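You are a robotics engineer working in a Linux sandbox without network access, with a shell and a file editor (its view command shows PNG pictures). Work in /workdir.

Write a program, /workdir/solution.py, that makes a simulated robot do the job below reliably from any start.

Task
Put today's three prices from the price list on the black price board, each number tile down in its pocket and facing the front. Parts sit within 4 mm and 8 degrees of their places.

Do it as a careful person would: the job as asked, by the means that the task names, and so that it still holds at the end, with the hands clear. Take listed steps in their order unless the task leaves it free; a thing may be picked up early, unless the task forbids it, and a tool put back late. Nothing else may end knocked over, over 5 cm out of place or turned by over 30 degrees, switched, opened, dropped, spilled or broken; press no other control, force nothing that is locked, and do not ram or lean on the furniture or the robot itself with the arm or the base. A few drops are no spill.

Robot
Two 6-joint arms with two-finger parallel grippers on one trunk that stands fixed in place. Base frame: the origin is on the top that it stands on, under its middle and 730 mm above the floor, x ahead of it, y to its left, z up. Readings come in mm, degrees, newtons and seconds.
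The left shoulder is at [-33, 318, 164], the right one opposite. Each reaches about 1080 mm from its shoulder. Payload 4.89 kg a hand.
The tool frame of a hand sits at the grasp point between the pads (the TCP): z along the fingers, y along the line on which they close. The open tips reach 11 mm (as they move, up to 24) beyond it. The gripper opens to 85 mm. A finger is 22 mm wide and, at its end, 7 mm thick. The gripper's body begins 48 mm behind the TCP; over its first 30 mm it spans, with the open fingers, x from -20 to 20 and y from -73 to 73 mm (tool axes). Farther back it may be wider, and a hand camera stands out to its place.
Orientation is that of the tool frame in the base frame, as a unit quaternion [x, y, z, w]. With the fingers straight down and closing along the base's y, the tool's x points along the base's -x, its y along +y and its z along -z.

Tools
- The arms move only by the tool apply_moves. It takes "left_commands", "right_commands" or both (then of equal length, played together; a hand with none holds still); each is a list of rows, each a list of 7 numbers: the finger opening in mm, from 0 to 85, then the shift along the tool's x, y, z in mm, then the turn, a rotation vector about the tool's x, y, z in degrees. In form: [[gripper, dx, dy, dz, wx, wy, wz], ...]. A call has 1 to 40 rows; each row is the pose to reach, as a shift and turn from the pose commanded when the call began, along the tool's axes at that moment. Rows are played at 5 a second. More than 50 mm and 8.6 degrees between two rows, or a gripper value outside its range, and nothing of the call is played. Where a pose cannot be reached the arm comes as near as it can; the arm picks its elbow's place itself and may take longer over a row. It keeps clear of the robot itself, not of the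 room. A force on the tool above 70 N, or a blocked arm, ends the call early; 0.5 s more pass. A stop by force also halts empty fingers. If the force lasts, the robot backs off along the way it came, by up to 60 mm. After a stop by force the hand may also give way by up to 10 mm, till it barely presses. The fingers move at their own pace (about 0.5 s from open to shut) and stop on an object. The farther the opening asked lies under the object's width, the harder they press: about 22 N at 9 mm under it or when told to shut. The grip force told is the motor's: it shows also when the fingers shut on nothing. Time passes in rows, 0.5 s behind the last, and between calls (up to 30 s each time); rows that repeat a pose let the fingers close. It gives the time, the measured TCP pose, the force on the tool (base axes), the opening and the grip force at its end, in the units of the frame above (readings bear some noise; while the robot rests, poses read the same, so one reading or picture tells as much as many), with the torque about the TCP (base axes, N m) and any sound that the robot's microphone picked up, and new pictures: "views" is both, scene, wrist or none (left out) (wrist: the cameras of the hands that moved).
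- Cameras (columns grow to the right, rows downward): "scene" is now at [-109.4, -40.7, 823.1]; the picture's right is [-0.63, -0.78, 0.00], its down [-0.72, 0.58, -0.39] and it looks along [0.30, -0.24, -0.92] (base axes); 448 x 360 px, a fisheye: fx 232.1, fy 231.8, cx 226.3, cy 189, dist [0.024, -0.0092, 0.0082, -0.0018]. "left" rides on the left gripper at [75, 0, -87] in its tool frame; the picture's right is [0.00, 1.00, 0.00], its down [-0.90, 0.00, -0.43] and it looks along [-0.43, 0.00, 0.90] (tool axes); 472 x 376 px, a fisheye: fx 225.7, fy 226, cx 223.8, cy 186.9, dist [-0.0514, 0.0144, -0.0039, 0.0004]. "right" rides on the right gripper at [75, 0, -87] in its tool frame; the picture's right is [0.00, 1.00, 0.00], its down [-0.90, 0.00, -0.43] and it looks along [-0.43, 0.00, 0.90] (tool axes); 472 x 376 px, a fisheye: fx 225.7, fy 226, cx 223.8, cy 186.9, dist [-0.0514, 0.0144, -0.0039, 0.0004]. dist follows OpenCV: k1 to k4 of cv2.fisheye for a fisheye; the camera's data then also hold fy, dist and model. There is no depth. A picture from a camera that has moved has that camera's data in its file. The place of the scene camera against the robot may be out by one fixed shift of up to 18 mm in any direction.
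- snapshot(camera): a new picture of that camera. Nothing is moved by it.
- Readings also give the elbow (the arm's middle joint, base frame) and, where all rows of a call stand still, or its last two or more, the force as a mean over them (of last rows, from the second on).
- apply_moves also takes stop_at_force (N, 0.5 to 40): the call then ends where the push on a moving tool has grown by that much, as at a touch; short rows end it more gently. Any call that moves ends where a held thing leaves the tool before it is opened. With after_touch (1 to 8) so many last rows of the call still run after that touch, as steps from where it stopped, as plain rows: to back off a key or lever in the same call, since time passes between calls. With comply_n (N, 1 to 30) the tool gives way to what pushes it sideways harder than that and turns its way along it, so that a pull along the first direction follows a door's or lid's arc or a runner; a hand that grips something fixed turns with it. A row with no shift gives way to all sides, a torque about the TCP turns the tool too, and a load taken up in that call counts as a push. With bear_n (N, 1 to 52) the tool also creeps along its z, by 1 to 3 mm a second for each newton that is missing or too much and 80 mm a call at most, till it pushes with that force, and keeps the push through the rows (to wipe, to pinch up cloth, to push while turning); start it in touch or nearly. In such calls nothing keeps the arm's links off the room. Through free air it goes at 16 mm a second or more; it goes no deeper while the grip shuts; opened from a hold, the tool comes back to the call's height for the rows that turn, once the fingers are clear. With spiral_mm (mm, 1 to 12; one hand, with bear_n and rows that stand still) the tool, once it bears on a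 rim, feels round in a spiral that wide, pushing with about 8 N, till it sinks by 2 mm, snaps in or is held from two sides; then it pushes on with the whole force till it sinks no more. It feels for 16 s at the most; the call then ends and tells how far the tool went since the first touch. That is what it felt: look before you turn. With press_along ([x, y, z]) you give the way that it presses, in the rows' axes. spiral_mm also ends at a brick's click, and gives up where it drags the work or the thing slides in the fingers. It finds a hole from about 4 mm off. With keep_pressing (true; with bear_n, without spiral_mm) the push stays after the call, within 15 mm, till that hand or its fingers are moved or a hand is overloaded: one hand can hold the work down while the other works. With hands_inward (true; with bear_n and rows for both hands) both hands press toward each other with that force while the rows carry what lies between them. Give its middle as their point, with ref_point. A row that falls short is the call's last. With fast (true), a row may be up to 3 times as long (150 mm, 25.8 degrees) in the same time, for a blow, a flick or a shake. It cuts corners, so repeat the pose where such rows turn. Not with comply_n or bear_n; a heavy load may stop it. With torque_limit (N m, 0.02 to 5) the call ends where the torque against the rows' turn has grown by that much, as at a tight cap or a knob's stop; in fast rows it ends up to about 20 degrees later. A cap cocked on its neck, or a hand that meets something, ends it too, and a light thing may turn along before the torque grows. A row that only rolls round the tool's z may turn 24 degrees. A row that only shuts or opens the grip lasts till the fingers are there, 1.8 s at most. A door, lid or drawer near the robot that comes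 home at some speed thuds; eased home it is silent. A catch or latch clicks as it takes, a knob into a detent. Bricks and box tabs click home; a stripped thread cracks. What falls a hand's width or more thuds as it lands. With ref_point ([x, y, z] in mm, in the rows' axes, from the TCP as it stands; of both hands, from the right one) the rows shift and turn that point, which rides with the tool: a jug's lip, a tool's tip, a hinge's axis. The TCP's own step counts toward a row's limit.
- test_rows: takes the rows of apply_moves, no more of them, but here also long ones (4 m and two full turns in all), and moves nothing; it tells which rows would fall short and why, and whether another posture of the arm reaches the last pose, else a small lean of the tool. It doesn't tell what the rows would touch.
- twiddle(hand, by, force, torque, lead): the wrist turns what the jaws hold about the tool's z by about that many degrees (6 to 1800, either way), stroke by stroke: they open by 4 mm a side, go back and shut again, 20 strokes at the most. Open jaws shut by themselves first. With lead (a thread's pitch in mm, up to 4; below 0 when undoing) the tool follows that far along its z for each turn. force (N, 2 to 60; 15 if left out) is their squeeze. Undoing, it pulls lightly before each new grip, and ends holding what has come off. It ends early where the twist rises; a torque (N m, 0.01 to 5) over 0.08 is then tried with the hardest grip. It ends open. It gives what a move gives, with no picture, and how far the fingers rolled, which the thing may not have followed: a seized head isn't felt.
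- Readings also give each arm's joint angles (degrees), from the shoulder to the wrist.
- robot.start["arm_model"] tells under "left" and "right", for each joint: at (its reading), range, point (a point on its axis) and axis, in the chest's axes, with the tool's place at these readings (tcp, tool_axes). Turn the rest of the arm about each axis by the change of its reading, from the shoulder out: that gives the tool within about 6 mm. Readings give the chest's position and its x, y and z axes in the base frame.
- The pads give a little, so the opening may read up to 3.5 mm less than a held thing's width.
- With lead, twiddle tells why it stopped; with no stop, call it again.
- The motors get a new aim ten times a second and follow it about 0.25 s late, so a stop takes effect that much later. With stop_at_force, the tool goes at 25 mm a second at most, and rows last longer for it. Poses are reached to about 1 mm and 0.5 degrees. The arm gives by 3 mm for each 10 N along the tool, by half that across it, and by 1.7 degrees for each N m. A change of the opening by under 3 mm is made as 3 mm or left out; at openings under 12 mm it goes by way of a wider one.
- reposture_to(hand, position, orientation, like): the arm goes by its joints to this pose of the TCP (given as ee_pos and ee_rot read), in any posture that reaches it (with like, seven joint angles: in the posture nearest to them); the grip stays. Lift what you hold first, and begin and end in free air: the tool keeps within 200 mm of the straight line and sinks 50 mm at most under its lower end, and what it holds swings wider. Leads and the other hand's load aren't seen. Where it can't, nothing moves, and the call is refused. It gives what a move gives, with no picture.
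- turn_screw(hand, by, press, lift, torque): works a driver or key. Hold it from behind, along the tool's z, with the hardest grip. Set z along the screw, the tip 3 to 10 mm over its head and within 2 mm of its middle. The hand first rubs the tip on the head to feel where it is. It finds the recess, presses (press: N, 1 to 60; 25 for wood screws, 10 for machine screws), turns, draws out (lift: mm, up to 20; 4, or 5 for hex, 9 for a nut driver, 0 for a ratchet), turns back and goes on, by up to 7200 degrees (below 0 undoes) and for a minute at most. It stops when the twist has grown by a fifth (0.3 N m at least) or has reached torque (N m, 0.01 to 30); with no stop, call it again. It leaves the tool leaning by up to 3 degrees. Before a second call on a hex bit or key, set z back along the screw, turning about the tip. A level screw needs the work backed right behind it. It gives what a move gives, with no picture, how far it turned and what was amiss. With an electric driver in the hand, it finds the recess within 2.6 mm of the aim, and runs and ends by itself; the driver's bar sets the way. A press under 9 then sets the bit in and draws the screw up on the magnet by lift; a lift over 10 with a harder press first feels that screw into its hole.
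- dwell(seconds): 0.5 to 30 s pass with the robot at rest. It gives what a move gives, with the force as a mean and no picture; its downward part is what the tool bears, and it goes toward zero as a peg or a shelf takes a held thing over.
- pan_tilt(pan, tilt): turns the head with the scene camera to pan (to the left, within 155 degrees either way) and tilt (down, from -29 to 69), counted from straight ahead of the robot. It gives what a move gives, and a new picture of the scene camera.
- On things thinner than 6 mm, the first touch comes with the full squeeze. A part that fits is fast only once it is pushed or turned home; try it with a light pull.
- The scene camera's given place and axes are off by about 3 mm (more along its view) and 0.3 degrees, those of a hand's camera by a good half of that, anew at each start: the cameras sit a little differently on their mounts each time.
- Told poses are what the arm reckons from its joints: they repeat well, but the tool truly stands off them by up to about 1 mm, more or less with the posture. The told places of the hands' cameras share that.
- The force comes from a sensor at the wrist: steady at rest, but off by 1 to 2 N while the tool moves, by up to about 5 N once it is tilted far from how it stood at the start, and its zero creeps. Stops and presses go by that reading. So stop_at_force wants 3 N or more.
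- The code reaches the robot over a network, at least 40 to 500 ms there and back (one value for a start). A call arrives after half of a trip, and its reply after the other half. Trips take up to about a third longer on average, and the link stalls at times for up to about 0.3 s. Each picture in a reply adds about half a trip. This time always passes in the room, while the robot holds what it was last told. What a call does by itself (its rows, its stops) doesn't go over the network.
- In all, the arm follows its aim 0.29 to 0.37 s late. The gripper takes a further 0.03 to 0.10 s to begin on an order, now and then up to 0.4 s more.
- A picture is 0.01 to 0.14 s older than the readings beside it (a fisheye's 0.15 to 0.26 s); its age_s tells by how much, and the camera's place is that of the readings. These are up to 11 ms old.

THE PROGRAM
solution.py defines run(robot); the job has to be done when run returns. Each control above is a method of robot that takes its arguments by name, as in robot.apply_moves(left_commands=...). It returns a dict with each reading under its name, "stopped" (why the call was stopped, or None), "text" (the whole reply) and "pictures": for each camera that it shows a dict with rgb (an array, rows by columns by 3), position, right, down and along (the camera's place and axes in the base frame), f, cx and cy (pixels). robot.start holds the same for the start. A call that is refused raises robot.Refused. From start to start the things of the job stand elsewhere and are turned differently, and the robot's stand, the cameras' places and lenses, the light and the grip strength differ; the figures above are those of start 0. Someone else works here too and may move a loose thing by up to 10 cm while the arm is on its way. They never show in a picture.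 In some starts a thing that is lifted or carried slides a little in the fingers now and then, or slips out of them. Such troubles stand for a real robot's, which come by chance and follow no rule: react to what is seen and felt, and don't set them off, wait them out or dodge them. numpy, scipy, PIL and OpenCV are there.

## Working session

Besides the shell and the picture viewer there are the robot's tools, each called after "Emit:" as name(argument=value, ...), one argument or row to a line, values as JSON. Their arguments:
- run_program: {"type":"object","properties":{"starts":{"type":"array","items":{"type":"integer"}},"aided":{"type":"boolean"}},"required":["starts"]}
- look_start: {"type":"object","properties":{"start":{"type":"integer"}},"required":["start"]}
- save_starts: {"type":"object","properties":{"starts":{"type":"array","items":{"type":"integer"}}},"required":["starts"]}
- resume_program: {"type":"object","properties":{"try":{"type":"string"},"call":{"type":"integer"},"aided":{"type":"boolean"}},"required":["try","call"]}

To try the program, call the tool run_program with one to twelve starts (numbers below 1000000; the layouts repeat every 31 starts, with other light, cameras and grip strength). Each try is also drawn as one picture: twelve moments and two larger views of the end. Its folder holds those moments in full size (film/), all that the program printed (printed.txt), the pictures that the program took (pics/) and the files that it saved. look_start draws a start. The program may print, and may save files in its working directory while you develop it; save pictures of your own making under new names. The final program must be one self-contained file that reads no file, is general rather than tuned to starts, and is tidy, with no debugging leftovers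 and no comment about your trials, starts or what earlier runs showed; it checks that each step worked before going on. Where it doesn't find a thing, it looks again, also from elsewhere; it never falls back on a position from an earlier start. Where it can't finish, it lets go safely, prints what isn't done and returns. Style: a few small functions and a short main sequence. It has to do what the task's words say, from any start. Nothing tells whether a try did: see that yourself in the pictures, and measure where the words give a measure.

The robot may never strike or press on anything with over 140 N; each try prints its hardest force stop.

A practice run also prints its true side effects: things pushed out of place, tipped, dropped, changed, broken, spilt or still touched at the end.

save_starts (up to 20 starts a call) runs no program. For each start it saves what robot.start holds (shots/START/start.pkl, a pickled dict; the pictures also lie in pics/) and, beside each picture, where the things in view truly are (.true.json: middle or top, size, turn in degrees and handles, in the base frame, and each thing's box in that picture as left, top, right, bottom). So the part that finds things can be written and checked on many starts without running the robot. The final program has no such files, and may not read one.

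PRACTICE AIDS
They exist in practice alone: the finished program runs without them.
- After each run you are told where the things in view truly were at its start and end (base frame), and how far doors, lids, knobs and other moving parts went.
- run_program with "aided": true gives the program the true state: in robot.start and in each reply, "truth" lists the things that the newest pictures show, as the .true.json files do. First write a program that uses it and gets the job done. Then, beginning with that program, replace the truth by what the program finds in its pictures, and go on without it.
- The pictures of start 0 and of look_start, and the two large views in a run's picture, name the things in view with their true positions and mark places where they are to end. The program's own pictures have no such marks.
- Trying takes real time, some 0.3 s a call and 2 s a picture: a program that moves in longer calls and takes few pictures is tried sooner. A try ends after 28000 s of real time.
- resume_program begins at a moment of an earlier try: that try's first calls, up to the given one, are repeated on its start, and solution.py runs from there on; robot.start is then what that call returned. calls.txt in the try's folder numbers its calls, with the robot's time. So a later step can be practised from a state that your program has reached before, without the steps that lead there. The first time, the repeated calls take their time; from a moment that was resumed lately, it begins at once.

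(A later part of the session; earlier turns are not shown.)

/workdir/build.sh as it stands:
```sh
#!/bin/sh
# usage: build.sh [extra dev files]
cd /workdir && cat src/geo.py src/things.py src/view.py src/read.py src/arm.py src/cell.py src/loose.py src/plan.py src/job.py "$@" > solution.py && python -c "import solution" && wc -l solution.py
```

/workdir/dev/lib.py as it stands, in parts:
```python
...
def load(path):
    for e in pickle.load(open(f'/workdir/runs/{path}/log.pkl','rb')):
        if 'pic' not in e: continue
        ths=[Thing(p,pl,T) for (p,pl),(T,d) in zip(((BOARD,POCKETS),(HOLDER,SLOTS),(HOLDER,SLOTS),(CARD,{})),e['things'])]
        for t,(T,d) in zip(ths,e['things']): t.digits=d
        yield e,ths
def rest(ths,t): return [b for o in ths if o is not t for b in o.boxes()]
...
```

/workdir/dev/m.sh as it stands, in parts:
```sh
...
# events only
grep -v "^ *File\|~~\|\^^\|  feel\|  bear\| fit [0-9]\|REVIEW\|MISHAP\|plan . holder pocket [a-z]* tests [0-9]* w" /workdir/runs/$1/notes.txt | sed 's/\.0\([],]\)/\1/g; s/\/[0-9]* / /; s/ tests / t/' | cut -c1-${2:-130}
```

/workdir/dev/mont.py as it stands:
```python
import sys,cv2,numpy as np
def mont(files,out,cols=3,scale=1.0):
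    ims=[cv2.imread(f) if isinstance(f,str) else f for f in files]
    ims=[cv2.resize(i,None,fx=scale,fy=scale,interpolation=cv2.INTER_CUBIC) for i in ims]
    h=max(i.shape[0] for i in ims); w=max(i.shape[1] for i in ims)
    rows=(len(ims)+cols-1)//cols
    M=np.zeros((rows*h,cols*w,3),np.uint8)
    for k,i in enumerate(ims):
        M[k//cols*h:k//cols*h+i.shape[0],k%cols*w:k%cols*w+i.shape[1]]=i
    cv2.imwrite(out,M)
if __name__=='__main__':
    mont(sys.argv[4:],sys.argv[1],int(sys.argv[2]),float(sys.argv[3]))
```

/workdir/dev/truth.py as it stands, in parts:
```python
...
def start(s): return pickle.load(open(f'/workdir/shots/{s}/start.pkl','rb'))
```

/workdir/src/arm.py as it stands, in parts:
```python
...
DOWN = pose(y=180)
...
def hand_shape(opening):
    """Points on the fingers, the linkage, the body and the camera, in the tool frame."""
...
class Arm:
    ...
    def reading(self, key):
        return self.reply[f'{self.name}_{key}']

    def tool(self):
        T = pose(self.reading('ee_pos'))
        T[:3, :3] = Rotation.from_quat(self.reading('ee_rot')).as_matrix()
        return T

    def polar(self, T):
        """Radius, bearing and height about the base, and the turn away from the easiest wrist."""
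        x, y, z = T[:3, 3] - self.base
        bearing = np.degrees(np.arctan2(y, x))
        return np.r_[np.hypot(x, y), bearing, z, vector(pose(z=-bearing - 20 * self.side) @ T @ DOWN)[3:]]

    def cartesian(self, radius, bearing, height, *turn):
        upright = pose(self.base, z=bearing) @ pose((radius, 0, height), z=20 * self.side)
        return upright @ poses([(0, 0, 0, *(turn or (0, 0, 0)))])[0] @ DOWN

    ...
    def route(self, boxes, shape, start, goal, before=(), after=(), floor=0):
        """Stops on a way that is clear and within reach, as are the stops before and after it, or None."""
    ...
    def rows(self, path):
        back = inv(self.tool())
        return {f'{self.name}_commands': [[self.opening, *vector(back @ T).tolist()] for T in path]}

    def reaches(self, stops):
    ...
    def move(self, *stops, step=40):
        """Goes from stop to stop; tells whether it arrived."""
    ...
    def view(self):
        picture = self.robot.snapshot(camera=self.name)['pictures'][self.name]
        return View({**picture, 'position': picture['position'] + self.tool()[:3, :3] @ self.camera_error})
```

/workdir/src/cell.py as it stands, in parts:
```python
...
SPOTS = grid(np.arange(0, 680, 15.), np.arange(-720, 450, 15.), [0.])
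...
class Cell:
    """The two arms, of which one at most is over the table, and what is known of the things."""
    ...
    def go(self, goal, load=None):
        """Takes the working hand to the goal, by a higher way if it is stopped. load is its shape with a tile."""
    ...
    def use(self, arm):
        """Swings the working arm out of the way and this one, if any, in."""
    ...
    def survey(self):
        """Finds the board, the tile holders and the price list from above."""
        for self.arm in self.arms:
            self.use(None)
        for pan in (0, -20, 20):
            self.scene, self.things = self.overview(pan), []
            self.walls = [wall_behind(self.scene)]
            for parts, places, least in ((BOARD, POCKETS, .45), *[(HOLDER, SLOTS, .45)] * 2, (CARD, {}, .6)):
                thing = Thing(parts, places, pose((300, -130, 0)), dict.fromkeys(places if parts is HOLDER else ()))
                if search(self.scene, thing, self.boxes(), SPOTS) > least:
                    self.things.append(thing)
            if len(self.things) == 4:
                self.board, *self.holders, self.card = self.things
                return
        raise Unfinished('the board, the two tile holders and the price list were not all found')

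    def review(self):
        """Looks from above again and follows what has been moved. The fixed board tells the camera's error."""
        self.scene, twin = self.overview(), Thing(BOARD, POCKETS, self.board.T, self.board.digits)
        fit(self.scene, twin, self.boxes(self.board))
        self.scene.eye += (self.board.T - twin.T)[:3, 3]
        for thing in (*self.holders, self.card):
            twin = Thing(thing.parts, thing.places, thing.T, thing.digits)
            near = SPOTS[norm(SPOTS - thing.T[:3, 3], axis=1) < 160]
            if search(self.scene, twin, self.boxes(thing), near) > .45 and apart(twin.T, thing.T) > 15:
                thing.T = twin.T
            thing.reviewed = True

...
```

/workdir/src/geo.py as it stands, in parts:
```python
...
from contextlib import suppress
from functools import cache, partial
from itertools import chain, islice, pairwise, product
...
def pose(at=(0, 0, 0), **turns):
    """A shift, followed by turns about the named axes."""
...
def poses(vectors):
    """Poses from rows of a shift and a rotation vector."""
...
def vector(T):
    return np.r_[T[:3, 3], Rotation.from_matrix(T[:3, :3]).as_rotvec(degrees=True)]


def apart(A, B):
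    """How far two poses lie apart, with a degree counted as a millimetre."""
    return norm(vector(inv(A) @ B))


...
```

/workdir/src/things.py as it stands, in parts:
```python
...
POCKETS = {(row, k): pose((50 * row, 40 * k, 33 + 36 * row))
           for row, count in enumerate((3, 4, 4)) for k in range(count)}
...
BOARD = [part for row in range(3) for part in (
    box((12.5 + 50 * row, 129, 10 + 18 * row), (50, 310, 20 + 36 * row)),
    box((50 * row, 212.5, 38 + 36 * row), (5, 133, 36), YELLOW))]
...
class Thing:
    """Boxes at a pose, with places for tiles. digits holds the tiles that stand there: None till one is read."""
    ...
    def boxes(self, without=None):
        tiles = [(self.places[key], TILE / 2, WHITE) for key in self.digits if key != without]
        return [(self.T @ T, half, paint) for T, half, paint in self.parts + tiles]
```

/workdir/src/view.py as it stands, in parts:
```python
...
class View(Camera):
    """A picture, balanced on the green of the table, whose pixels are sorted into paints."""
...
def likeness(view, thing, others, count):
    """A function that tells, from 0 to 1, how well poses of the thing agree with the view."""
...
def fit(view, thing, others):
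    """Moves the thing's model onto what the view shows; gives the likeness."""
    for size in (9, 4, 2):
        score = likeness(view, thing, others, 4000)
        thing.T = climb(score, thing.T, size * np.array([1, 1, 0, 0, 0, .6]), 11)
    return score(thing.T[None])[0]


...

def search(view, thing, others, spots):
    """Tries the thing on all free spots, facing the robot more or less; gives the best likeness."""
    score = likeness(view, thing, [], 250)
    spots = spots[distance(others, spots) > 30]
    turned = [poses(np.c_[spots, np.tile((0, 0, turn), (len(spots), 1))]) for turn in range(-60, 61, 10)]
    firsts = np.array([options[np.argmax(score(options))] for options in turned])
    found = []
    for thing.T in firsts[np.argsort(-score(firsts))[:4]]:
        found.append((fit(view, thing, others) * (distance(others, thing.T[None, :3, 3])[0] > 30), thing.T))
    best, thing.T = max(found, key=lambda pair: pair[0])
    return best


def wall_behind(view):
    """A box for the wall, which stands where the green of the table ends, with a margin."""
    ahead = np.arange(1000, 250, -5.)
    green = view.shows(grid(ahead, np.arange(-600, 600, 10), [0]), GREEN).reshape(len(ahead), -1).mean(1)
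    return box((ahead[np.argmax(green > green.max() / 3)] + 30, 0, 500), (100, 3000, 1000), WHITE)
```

View /workdir/dev/out.png

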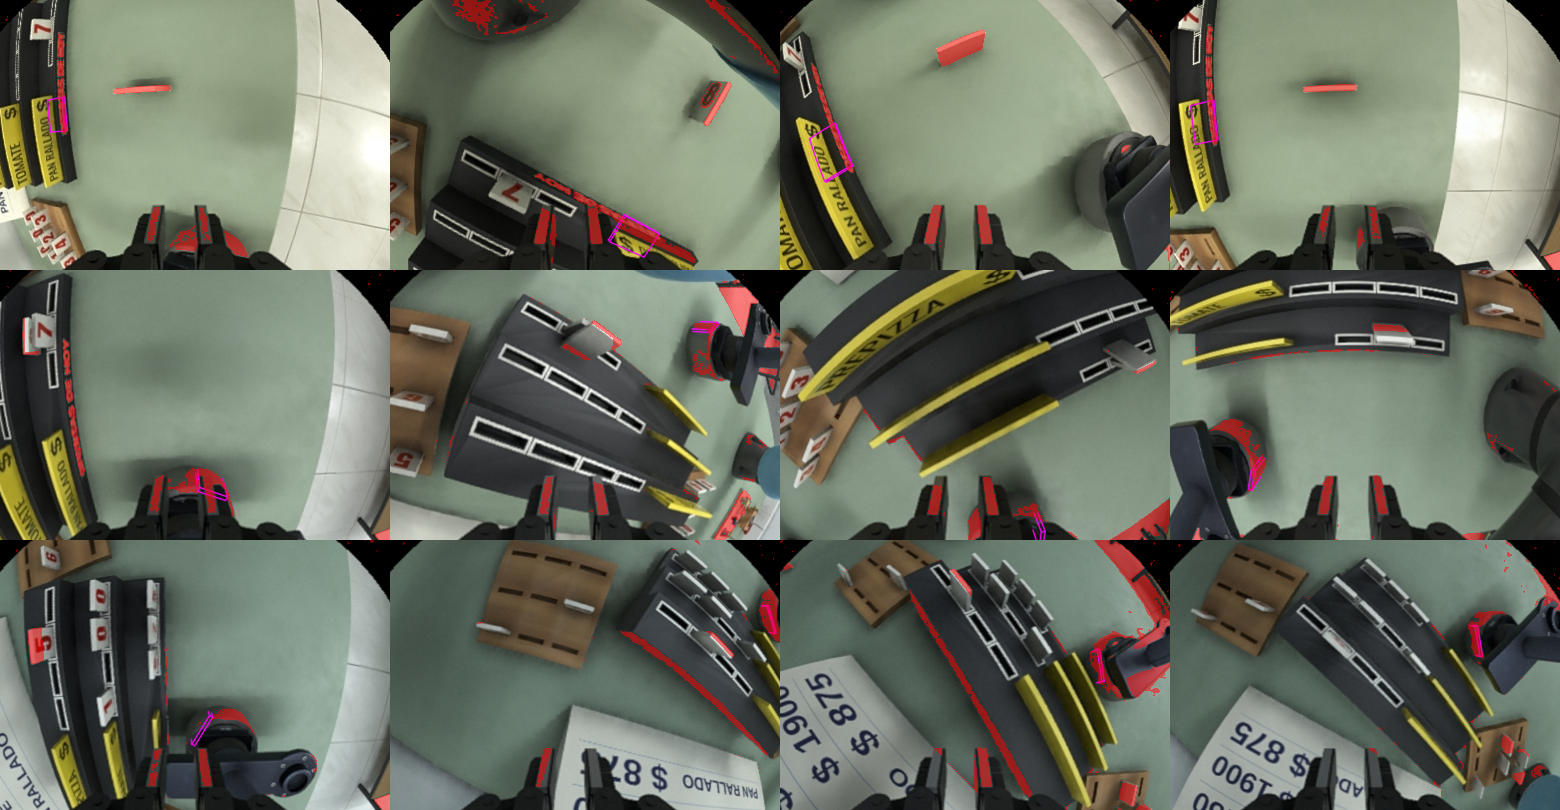

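```bash
cd /workdir && grep -A7 "^1436.*turned" runs/016_start98/notes.txt | cut -c1-200; awk '$2>1452 && $2<1460' runs/016_start98/calls.txt | awk '{printf "%s ", $4}'; echo; grep -A6 "^778.*STANCE1" runs/016_start95/notes.txt | cut -c1-200;  awk '$2>778 && $2<806' runs/016_start95/calls.txt | awk '{printf "%s ", substr($4,1,4)}'; echo; for r in 98 112 96 117 95; do grep -A3 "w [35][02].0 slant" runs/016_start$r/notes.txt | grep -v "fit \|FIT\|TRUE\|^--\|REVIEW" | sed 's/\/[0-9]* / /; s/plan . *[a-zA-Z]* *tile//; s/tests [0-9]*//; s/lift.*//' | cut -c1-70 | tr '\n' '|' | sed 's/| *[0-9]* *feel/ feel/g' | tr '|' '\n' | cut -c1-190; done
```

```text
1436/107   turned [-0.0, 0.0, 1.0] 2
1436/108 plan 2 tile pocket right tests 7 w 5.0 slant 0 area 550 lift 1 to [338.0, -229.0, 105.0]
1448/108   feel [0.05, 0.48, -0.09] 18.1 None
1453/108 DROP right [194.0, 44.0, 119.0]
1453/108 MISHAP [194.1, 44.8, 119.2]
1459/108 SETBACK the right arm finds no free way
1464/108 read board True 57-0091054-
1475/112 REVIEW [[237.9, -348.4, -0.1], [342.0, 77.1, 8.5], [323.2, -490.2, 8.9], [528.9, -138.6, -6.1]]
apply_moves test_rows test_rows apply_moves test_rows test_rows apply_moves test_rows test_rows apply_moves test_rows test_rows test_rows 
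778/58 plan None tile STANCE1 right tests 3 w 50.0 slant 45 area 21 lift 1 to [540.0, 15.0, 16.0]
793/58   feel [0.19, -0.55, 0.05] 62.8 None
805/58 SETBACK the right arm finds no free way
810/58   feel [0.1, 0.4, -0.0] 50.0 None
813/58   feel [0.3, -0.1, 45.1] 50.0 stopped in row 12 (r
836/60 FIT_TILE 60 5 [342.4, 103.2, 15.0] [393.6, 54.8, 2.5, -93.4, -49.7, -93.4] 1375.2
836/60   TRUE {('zero', 394.0, 56.0, 3.0, -35.0, 90)}
appl test test test test appl appl appl appl appl appl appl test test appl test test appl test test appl 
252  STANCE2 left  w 32.0 slant 0 area 52  feel [-0.09, 0.1, 0.33] 45.2 None
275 MISHAP [200.09, -271.1, 25.57]
358  STANCE2 left  w 32.0 slant 0 area 47  feel [-0.06, -0.46, 0.53] 44.8 None
382 MISHAP [201.26, -272.14, 25.57]
464  STANCE2 left  w 32.0 slant 0 area 63  feel [0.31, 0.13, 0.53] 44.8 None
489 MISHAP [201.49, -274.83, 25.57]
571  STANCE2 left  w 32.0 slant 0 area 63  feel [0.37, 0.19, 0.23] 44.8 None feel [0.8, -0.4, 12.13] 31.9 stopped in row 13 (l
659  STANCE1 left  w 50.0 slant 45 area 21  feel [-0.17, -0.54, -1.15] 63.3 None feel [0.1, -0.35, 13.42] 50.0 stopped in row 13 (l
1274  STANCE2 right  w 50.0 slant 0 area 47  feel [-0.14, 0.35, 0.1] 63.3 None feel [0.4, 0.9, 10.4] 50.4 stopped in row 15 (r
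1331  STANCE1 left  w 50.0 slant 45 area 21  feel [-0.02, -0.16, -0.25] 62.9 None
1356   SHORT left [90.0, -174.2, 52.8, 100.8, 100.8, -41.8] [90.5, -17 feel [0.5, -0.15, 27.22] 50.0 stopped in row 9 (le
514  STANCE2 right  w 32.0 slant 0 area 47  feel [0.75, 0.26, 0.13] 44.8 None
533 MISHAP [371.15, -266.06, 25.57]
628  STANCE2 right  w 32.0 slant 0 area 47  feel [0.15, 0.14, -0.27] 44.8 None
644 DROP right [373.0, -267.0, 72.0]
644 MISHAP [372.7, -266.8, 84.5]
740  STANCE2 right  w 32.0 slant 15 area 37  feel [0.38, -0.05, -0.53] 44.8 None
763 MISHAP [445.7, -300.3, 130.2]
916  STANCE2 right  w 32.0 slant 0 area 47  feel [0.45, 0.01, -0.37] 44.8 None feel [-0.2, 0.0, 12.03] 31.8 stopped in row 13 (r
1005  STANCE1 right  w 50.0 slant 45 area 21  feel [0.02, -0.88, -0.75] 62.9 None feel [0.1, -0.15, 15.02] 50.0 stopped in row 13 (r
279  STANCE2 right  w 50.0 slant 30 area 22  feel [0.35, -0.89, 0.2] 63.2 None feel [0.42, -0.62, 12.4] 49.9 stopped in row 13 (r
329  STANCE1 right  w 50.0 slant 45 area 21  feel [-1.02, -0.26, -0.25] 62.7 None feel [0.18, 0.22, 13.22] 49.9 stopped in row 13 (r
694 plan None holder STANCE0 right  w 32.0 slant 15 area 126  feel [0.27, -0.39, 0.02] 44.8 None feel [0.08, -0.08, 12.12] 32.0 stopped in row 14 (r
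741  STANCE0 right  w 32.0 slant 45 area 21  feel [0.1, 0.47, 0.11] 44.8 None
761 DROP right [433.0, -624.0, 83.0]
761 MISHAP [433.3, -624.7, 94.4]
800  STANCE0 right  w 32.0 slant 45 area 21  feel [-0.88, 0.25, 0.01] 44.8 None feel [0.06, -0.26, 11.19] 32.0 stopped in row 14 (r
534  STANCE0 right  w 32.0 slant 45 area 21  feel [-0.23, 0.01, 0.51] 44.6 None feel [0.16, 0.24, 10.39] 32.0 stopped in row 15 (r
717  STANCE2 left  w 50.0 slant 0 area 47  feel [0.05, -0.21, 0.2] 63.2 None feel [0.4, -0.4, 12.7] 50.0 stopped in row 14 (l
778  STANCE1 right  w 50.0 slant 45 area 21  feel [0.19, -0.55, 0.05] 62.8 None
805 SETBACK the right arm finds no free way feel [0.1, 0.4, -0.0] 50.0 None
854  STANCE0 right  w 32.0 slant 45 area 21  feel [0.82, -0.18, 0.11] 44.8 None feel [-0.31, 0.3, 11.89] 32.0 stopped in row 14 (r
```

```bash
cd /workdir && cat > dev/x1.py <<'EOF'

def run(robot):
    cell = Cell(robot); cell.survey(); arm = cell.arms[1]; cell.use(arm)
    old = robot.test_rows
    class R:
        Refused = robot.Refused
        def __getattr__(s, k): return getattr(robot, k)
        def test_rows(s, **k):
            r = old(**k)
            if 'short' in r['text']: print('   ', len(next(iter(k.values()))), r['text'][:230])
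            return r
    arm.robot = R()
    print([(j['at'], j['range']) for j in robot.start['arm_model']['right']['joints']] if 'joints' in robot.start['arm_model']['right'] else {k: v for k, v in robot.start['arm_model']['right'].items() if k in ('at', 'range')})
    for yaw in (225, 45):
        T = pose((194, 44, 119), z=yaw) @ DOWN
        try:
            cell.go(T); print('at', arm.polar(arm.tool()).round(), arm.reading('joint angles'))
            print('park', bool(arm.route(cell.boxes(), hand_shape(18), arm.tool(), arm.cartesian(290, 10, 560))))
        except Unfinished as e: print(e)
EOF
./build.sh dev/x1.py
```

```text
1095 solution.py
```

Emit:
run_program(
  starts=[98],
  aided=true,
)

```text
start 98: the program ran to its end; ended at 39 s after 22 calls; force stops 0; side effects: none; picture: runs/017_start98/film.png
truly, at the start (base frame, mm): number two tile middle [339.0, 76.0, 32.0], turned -82.0 degrees; number four tile middle [285.0, 68.0, 32.0], turned -82.0 degrees; number five tile middle [370.0, -437.0, 32.0], turned -81.0 degrees; number zero tile middle [387.0, 129.0, 32.0], turned -82.0 degrees; number one tile middle [333.0, 121.0, 32.0], turned -82.0 degrees; number nine tile middle [261.0, -454.0, 32.0], turned -81.0 degrees; number zero tile middle [394.0, 84.0, 32.0], turned -82.0 degrees; number zero tile middle [400.0, 40.0, 32.0], turned -82.0 degrees; number eight tile middle [329.0, -534.0, 32.0], turned -81.0 degrees; number seven tile middle [322.0, -490.0, 32.0], turned -81.0 degrees; number five tile middle [377.0, -481.0, 32.0], turned -81.0 degrees; price list middle [553.0, -139.0, 133.0], turned -95.0 degrees; number three tile middle [346.0, 32.0, 32.0], turned -82.0 degrees; number six tile middle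 [315.0, -445.0, 32.0], turned -81.0 degrees; number six tile middle [384.0, -526.0, 32.0], turned -81.0 degrees; tile holder middle [339.0, 76.0, 9.0], turned -82.0 degrees
truly, at the end (base frame, mm): number two tile middle [339.0, 76.0, 32.0], turned -82.0 degrees; number four tile middle [285.0, 68.0, 32.0], turned -82.0 degrees; number five tile middle [370.0, -437.0, 32.0], turned -81.0 degrees; number zero tile middle [387.0, 129.0, 32.0], turned -82.0 degrees; number one tile middle [333.0, 121.0, 32.0], turned -82.0 degrees; number nine tile middle [261.0, -454.0, 32.0], turned -81.0 degrees; number zero tile middle [394.0, 84.0, 32.0], turned -82.0 degrees; number zero tile middle [400.0, 40.0, 32.0], turned -82.0 degrees; number eight tile middle [329.0, -534.0, 32.0], turned -81.0 degrees; number seven tile middle [322.0, -490.0, 32.0], turned -81.0 degrees; number five tile middle [377.0, -481.0, 32.0], turned -81.0 degrees; number three tile middle [278.0, 112.0, 32.0], turned -82.0 degrees; number three tile middle [346.0, 32.0, 32.0], turned -82.0 degrees; tile holder middle [339.0, 76.0, 9.0], turned -82.0 degrees; price list middle [553.0, -139.0, 133.0], turned -95.0 degrees; mill rotor middle [420.0, 535.0, 66.0], turned -90.0 degrees
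{'at': [-35.09, -29.08, 0.0, 108.61, 79.57, 90.0, -35.13], 'range': [[-170.0, 170.0], [-95.0, 112.0], [0.0, 0.0], [2.0, 164.0], [-66.0, 273.0], [-170.0, 170.0], [-175.0, 175.0]]}
    32 right hand would fall short: row 24, 25, 26, 27, 28, 29, 30, 31, 32 (row 24: joint 6 at its end (1 is at the shoulder); short by 5.0 mm and 55.0 degrees; another posture of the arm reaches the last pose)
    21 right hand would fall short: row 14, 15, 16, 17, 18, 19, 20, 21 (row 14: joint 6 at its end (1 is at the shoulder); short by 6.0 mm and 50.0 degrees; another posture of the arm reaches the last pose)
    34 right hand would fall short: row 24, 25, 26, 27, 28, 29, 30, 31, 32, 33, 34 (row 24: joint 6 at its end (1 is at the shoulder); short by 5.0 mm and 55.0 degrees; another posture of the arm reaches the last pose)
    21 right hand would fall short: row 14, 15, 16, 17, 18, 19, 20, 21 (row 14: joint 6 at its end (1 is at the shoulder); short by 7.0 mm and 50.0 degrees; another posture of the arm reaches the last pose)
    19 right hand would fall short: row 13, 14, 15, 16, 17, 18, 19 (row 13: joint 6 at its end (1 is at the shoulder); short by 7.0 mm and 49.0 degrees; another posture of the arm reaches the last pose)
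    21 right hand would fall short: row 14, 15, 16, 17, 18, 19, 20, 21 (row 14: joint 6 at its end (1 is at the shoulder); short by 7.0 mm and 50.0 degrees; another posture of the arm reaches the last pose)
the right arm finds no free way
at [483.  74. 120.   0.  -0.  -9.] [57.7, 5.7, 0.0, 119.5, 125.4, 89.9, 12.4]
park True
```

```bash
cd /workdir && python - <<'EOF'
def sub(f,a,b):
    s=open(f).read(); assert s.count(a)==1,(f,a,s.count(a)); open(f,'w').write(s.replace(a,b))
sub('src/arm.py','''        back = inv(self.tool())
        return {f'{self.name}_commands': [[self.opening, *vector(back @ T).tolist()] for T in path]}
''','''        """The commands for the poses, with turns that run on past 180 degrees."""
        rows = [vector(inv(self.tool()) @ T) for T in path]
        for last, row in pairwise(rows):
            if norm(row[3:] - last[3:]) > 180:
                row[3:] *= 1 - 360 / norm(row[3:])
        return {f'{self.name}_commands': [[self.opening, *row.tolist()] for row in rows]}
''')
EOF
cat >> dev/x1.py <<'EOF'
    for tw, tx, ty in ((-165, 0, 0), (165, 0, 0), (-150, 30, 0), (140, 0, 30), (-160, 0, -30)):
        T = arm.cartesian(450, 10 + 30 * np.sign(tw), 250, tx, ty, tw)
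        print(tw, arm.reaches([T]), arm.move(T), arm.reading('joint angles'))
EOF
./build.sh dev/x1.py
```

```text
1102 solution.py
```

Emit:
run_program(
  starts=[98],
  aided=true,
)

```text
start 98: the program ran to its end; ended at 103 s after 36 calls; force stops 0; side effects: none; picture: runs/018_start98/film.png
truly, at the start (base frame, mm): number two tile middle [339.0, 76.0, 32.0], turned -82.0 degrees; number four tile middle [285.0, 68.0, 32.0], turned -82.0 degrees; number five tile middle [370.0, -437.0, 32.0], turned -81.0 degrees; number zero tile middle [387.0, 129.0, 32.0], turned -82.0 degrees; number one tile middle [333.0, 121.0, 32.0], turned -82.0 degrees; number nine tile middle [261.0, -454.0, 32.0], turned -81.0 degrees; number zero tile middle [394.0, 84.0, 32.0], turned -82.0 degrees; number zero tile middle [400.0, 40.0, 32.0], turned -82.0 degrees; number eight tile middle [329.0, -534.0, 32.0], turned -81.0 degrees; number seven tile middle [322.0, -490.0, 32.0], turned -81.0 degrees; number five tile middle [377.0, -481.0, 32.0], turned -81.0 degrees; price list middle [553.0, -139.0, 133.0], turned -95.0 degrees; number three tile middle [346.0, 32.0, 32.0], turned -82.0 degrees; number six tile middle [315.0, -445.0, 32.0], turned -81.0 degrees; number six tile middle [384.0, -526.0, 32.0], turned -81.0 degrees; tile holder middle [339.0, 76.0, 9.0], turned -82.0 degrees
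truly, at the end (base frame, mm): number two tile middle [339.0, 76.0, 32.0], turned -82.0 degrees; number four tile middle [285.0, 68.0, 32.0], turned -82.0 degrees; number five tile middle [370.0, -437.0, 32.0], turned -81.0 degrees; number zero tile middle [387.0, 129.0, 32.0], turned -82.0 degrees; number one tile middle [333.0, 121.0, 32.0], turned -82.0 degrees; number nine tile middle [261.0, -454.0, 32.0], turned -81.0 degrees; number zero tile middle [394.0, 84.0, 32.0], turned -82.0 degrees; number zero tile middle [400.0, 40.0, 32.0], turned -82.0 degrees; number eight tile middle [329.0, -534.0, 32.0], turned -81.0 degrees; number seven tile middle [322.0, -490.0, 32.0], turned -81.0 degrees; number five tile middle [377.0, -481.0, 32.0], turned -81.0 degrees; number six tile middle [384.0, -526.0, 32.0], turned -81.0 degrees; tile holder middle [322.0, -490.0, 9.0], turned -81.0 degrees; number six tile middle [315.0, -445.0, 32.0], turned -81.0 degrees; mill rotor middle [420.0, 535.0, 66.0], turned -90.0 degrees
{'at': [-35.09, -29.08, 0.0, 108.61, 79.57, 90.0, -35.13], 'range': [[-170.0, 170.0], [-95.0, 112.0], [0.0, 0.0], [2.0, 164.0], [-66.0, 273.0], [-170.0, 170.0], [-175.0, 175.0]]}
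at [484.  74. 119.  -1.   0. 171.] [57.9, 5.9, 0.0, 119.4, 125.8, 90.2, -167.2]
park True
at [483.  74. 119.   0.   0.  -9.] [57.7, 5.9, 0.0, 119.2, 124.9, 89.7, 12.6]
park True
-165 True True [-37.2, -6.9, 0.0, 110.6, 103.8, 89.9, 167.8]
    25 right hand would fall short: row 24, 25 (row 24: joint 6 at its end (1 is at the shoulder); short by 12.0 mm and 387.0 degrees; another posture of the arm reaches the last pose)
165 False True [22.5, -6.8, 0.0, 110.7, 103.7, 89.6, -162.5]
-150 True True [-40.4, -17.6, 0.0, 127.1, 130.8, 84.7, 153.1]
140 True True [33.1, 2.5, 0.0, 101.4, 91.4, 109.2, -127.1]
    23 right hand would fall short: row 23 (row 23: joint 6 at its end (1 is at the shoulder); short by 6.0 mm and 156.0 degrees; no clear posture reaches the last pose from here; it does with the tool turned by [14.0, -6.0, -1.0] degree
-160 False True [-26.4, -3.2, 0.0, 109.4, 104.7, 110.6, 175.5]
```

```bash
cd /workdir && python - <<'EOF'
def sub(f,a,b):
    s=open(f).read(); assert s.count(a)==1,(f,a,s.count(a)); open(f,'w').write(s.replace(a,b))
# search with turns
sub('src/view.py','''def search(view, thing, others, spots):
    """Tries the thing on all free spots, facing the robot more or less; gives the best likeness."""''','''def search(view, thing, others, spots, most_turn):
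    """Tries the thing on all free spots, turned either way from how it stands; gives the best likeness."""''')
sub('src/view.py','''    turned = [poses(np.c_[spots, np.tile((0, 0, turn), (len(spots), 1))]) for turn in range(-60, 61, 10)]
''','''    turns = vector(thing.T)[5] + np.arange(-most_turn, most_turn + 1, 10)
    turned = [poses(np.c_[spots, np.tile((0, 0, turn), (len(spots), 1))]) for turn in turns]
''')
sub('src/cell.py','self.boxes(), SPOTS) > least','self.boxes(), SPOTS, 60) > least')
sub('src/cell.py','''            twin = Thing(thing.parts, thing.places, thing.T, thing.digits)
            near = SPOTS[norm(SPOTS - thing.T[:3, 3], axis=1) < 160]
            if search(self.scene, twin, self.boxes(thing), near) > .45 and apart(twin.T, thing.T) > 15:
                thing.T = twin.T
''','''            others, twin = self.boxes(thing), copy(thing)
            to_beat = max(fit(self.scene, twin, others) + .05, .45) if True else 0
            near = SPOTS[norm(SPOTS - thing.T[:3, 3], axis=1) < 160]
            if search(self.scene, twin, others, near, 30) > .45 and apart(twin.T, thing.T) > 15:
                thing.T = twin.T
''')
sub('src/cell.py','Thing(BOARD, POCKETS, self.board.T, self.board.digits)','copy(self.board)')
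sub('src/geo.py','from functools import','from copy import copy\nfrom functools import')
EOF
cat > dev/w6.py <<'EOF'
exec(open('/workdir/dev/lib.py').read())
# review on logged overviews: likeness in place, best by search, and when the belief is shifted
rng=np.random.default_rng(1)
for run in ('016_start112','016_start98','016_start95','016_start96','016_start117'):
    L=[x for x in load(run)]; idx=[i for i,x in enumerate(L) if x[0]['tag']=='scene']
    for i in idx[::max(1,len(idx)//2)]+idx[-1:]:
        e,_=L[i]; ths=L[i-1][1]
        for t,(T,d) in zip(ths,e['things']): t.digits=d
        v=View(e['pic'],False); wall=[wall_behind(v)]; out=[]
        for t in ths[1:]:
            o=rest(ths,t)+wall; near=SPOTS[norm(SPOTS-t.T[:3,3],axis=1)<160]
            s00=likeness(v,t,o,4000)(t.T[None])[0]
            a=copy(t); s0=fit(v,a,o); b=copy(t); s1=search(v,b,o,near,30)
            c=copy(t); an=rng.uniform(0,6.3); r=rng.uniform(20,100); c.T=pose((r*np.cos(an),r*np.sin(an),0))@t.T@pose(z=rng.uniform(-15,15)); T0=c.T
            s20=likeness(v,c,o,4000)(c.T[None])[0]
            s3=search(v,c,o,SPOTS[norm(SPOTS-T0[:3,3],axis=1)<160],30)
            out.append(f'{s00:.2f} {s0:.2f}/{apart(a.T,t.T):.0f} {s1:.2f}/{apart(b.T,t.T):.0f} [{r:.0f}: {s20:.2f} {s3:.2f}/{apart(c.T,t.T):.0f}]')
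        print(run[-3:],round(e['t']),' | '.join(out),flush=True)
EOF
OMP_NUM_THREADS=1 OPENBLAS_NUM_THREADS=1 python dev/w6.py
```

```text
112 411 0.58 0.80/18 0.80/18 [96: 0.24 0.80/18] | 0.35 0.63/17 0.63/17 [45: 0.46 0.63/17] | 0.81 0.88/24 0.88/24 [53: 0.69 0.88/24]
112 774 0.56 0.81/19 0.81/19 [80: 0.20 0.81/19] | 0.34 0.63/16 0.63/16 [83: 0.34 0.63/16] | 0.81 0.89/24 0.89/24 [31: 0.78 0.89/24]
112 1611 0.57 0.78/18 0.78/18 [41: 0.38 0.78/18] | 0.36 0.59/18 0.60/17 [59: 0.30 0.60/17] | 0.81 0.88/22 0.89/24 [78: 0.54 0.89/25]
112 1611 0.57 0.78/18 0.78/18 [33: 0.38 0.78/18] | 0.36 0.59/18 0.60/17 [29: 0.33 0.60/17] | 0.81 0.88/22 0.89/24 [69: 0.69 0.88/24]
t98 172 0.75 0.81/6 0.81/6 [62: 0.45 0.81/6] | 0.74 0.77/3 0.77/3 [71: 0.29 0.77/3] | 0.84 0.87/12 0.87/12 [41: 0.71 0.87/12]
t98 1132 0.77 0.83/4 0.83/5 [61: 0.46 0.83/5] | 0.75 0.77/3 0.77/3 [86: 0.22 0.77/3] | 0.84 0.88/12 0.88/12 [35: 0.74 0.88/13]
t98 1582 0.46 0.47/3 0.47/3 [27: 0.32 0.47/3] | 0.76 0.78/3 0.78/3 [90: 0.41 0.78/3] | 0.83 0.87/12 0.87/13 [21: 0.82 0.87/12]
t98 1582 0.46 0.47/3 0.47/3 [87: 0.20 0.45/65] | 0.76 0.78/3 0.78/3 [71: 0.25 0.78/3] | 0.83 0.87/12 0.87/13 [32: 0.71 0.87/12]
t95 286 0.67 0.78/7 0.78/7 [54: 0.46 0.78/6] | 0.74 0.82/8 0.82/8 [74: 0.17 0.82/8] | 0.85 0.89/14 0.89/15 [91: 0.62 0.89/15]
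t95 969 0.71 0.80/6 0.80/6 [81: 0.30 0.80/6] | 0.74 0.83/9 0.83/9 [25: 0.46 0.83/9] | 0.85 0.89/15 0.89/15 [50: 0.72 0.89/14]
t95 1264 0.41 0.46/6 0.46/6 [34: 0.29 0.46/6] | 0.75 0.84/9 0.85/9 [41: 0.23 0.85/9] | 0.85 0.89/15 0.89/14 [71: 0.63 0.89/14]
t95 1264 0.41 0.46/6 0.46/6 [72: 0.20 0.46/6] | 0.75 0.84/9 0.85/9 [71: 0.22 0.85/9] | 0.85 0.89/15 0.89/14 [63: 0.74 0.89/15]
t96 212 0.59 0.81/11 0.81/11 [39: 0.30 0.81/11] | 0.69 0.74/8 0.74/8 [41: 0.25 0.74/8] | 0.84 0.85/5 0.85/4 [30: 0.80 0.85/5]
t96 1406 0.60 0.80/10 0.80/10 [73: 0.24 0.80/10] | 0.48 0.52/11 0.52/11 [87: 0.17 0.52/52] | 0.82 0.85/9 0.85/9 [56: 0.71 0.85/10]
t96 1964 0.59 0.81/10 0.81/10 [36: 0.38 0.81/10] | 0.47 0.51/11 0.51/12 [45: 0.20 0.51/11] | 0.83 0.86/9 0.86/9 [82: 0.55 0.86/9]
t96 1964 0.59 0.81/10 0.81/10 [68: 0.44 0.81/10] | 0.47 0.51/11 0.51/12 [60: 0.25 0.51/11] | 0.83 0.86/9 0.86/9 [37: 0.75 0.86/11]
117 280 0.53 0.78/13 0.78/13 [83: 0.18 0.78/13] | 0.60 0.72/11 0.73/11 [62: 0.47 0.73/11] | 0.85 0.86/6 0.85/6 [52: 0.70 0.86/6]
117 1309 0.50 0.75/15 0.75/14 [30: 0.51 0.75/14] | 0.58 0.72/14 0.72/14 [51: 0.38 0.72/15] | 0.84 0.85/5 0.85/6 [51: 0.75 0.85/6]
117 1419 0.29 0.44/17 0.44/17 [75: 0.19 0.44/17] | 0.59 0.71/13 0.71/13 [52: 0.23 0.71/13] | 0.84 0.85/6 0.85/6 [99: 0.61 0.85/6]
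117 1419 0.29 0.44/17 0.44/17 [71: 0.18 0.44/17] | 0.59 0.71/13 0.71/13 [60: 0.19 0.71/14] | 0.84 0.85/6 0.85/6 [98: 0.56 0.85/6]
```

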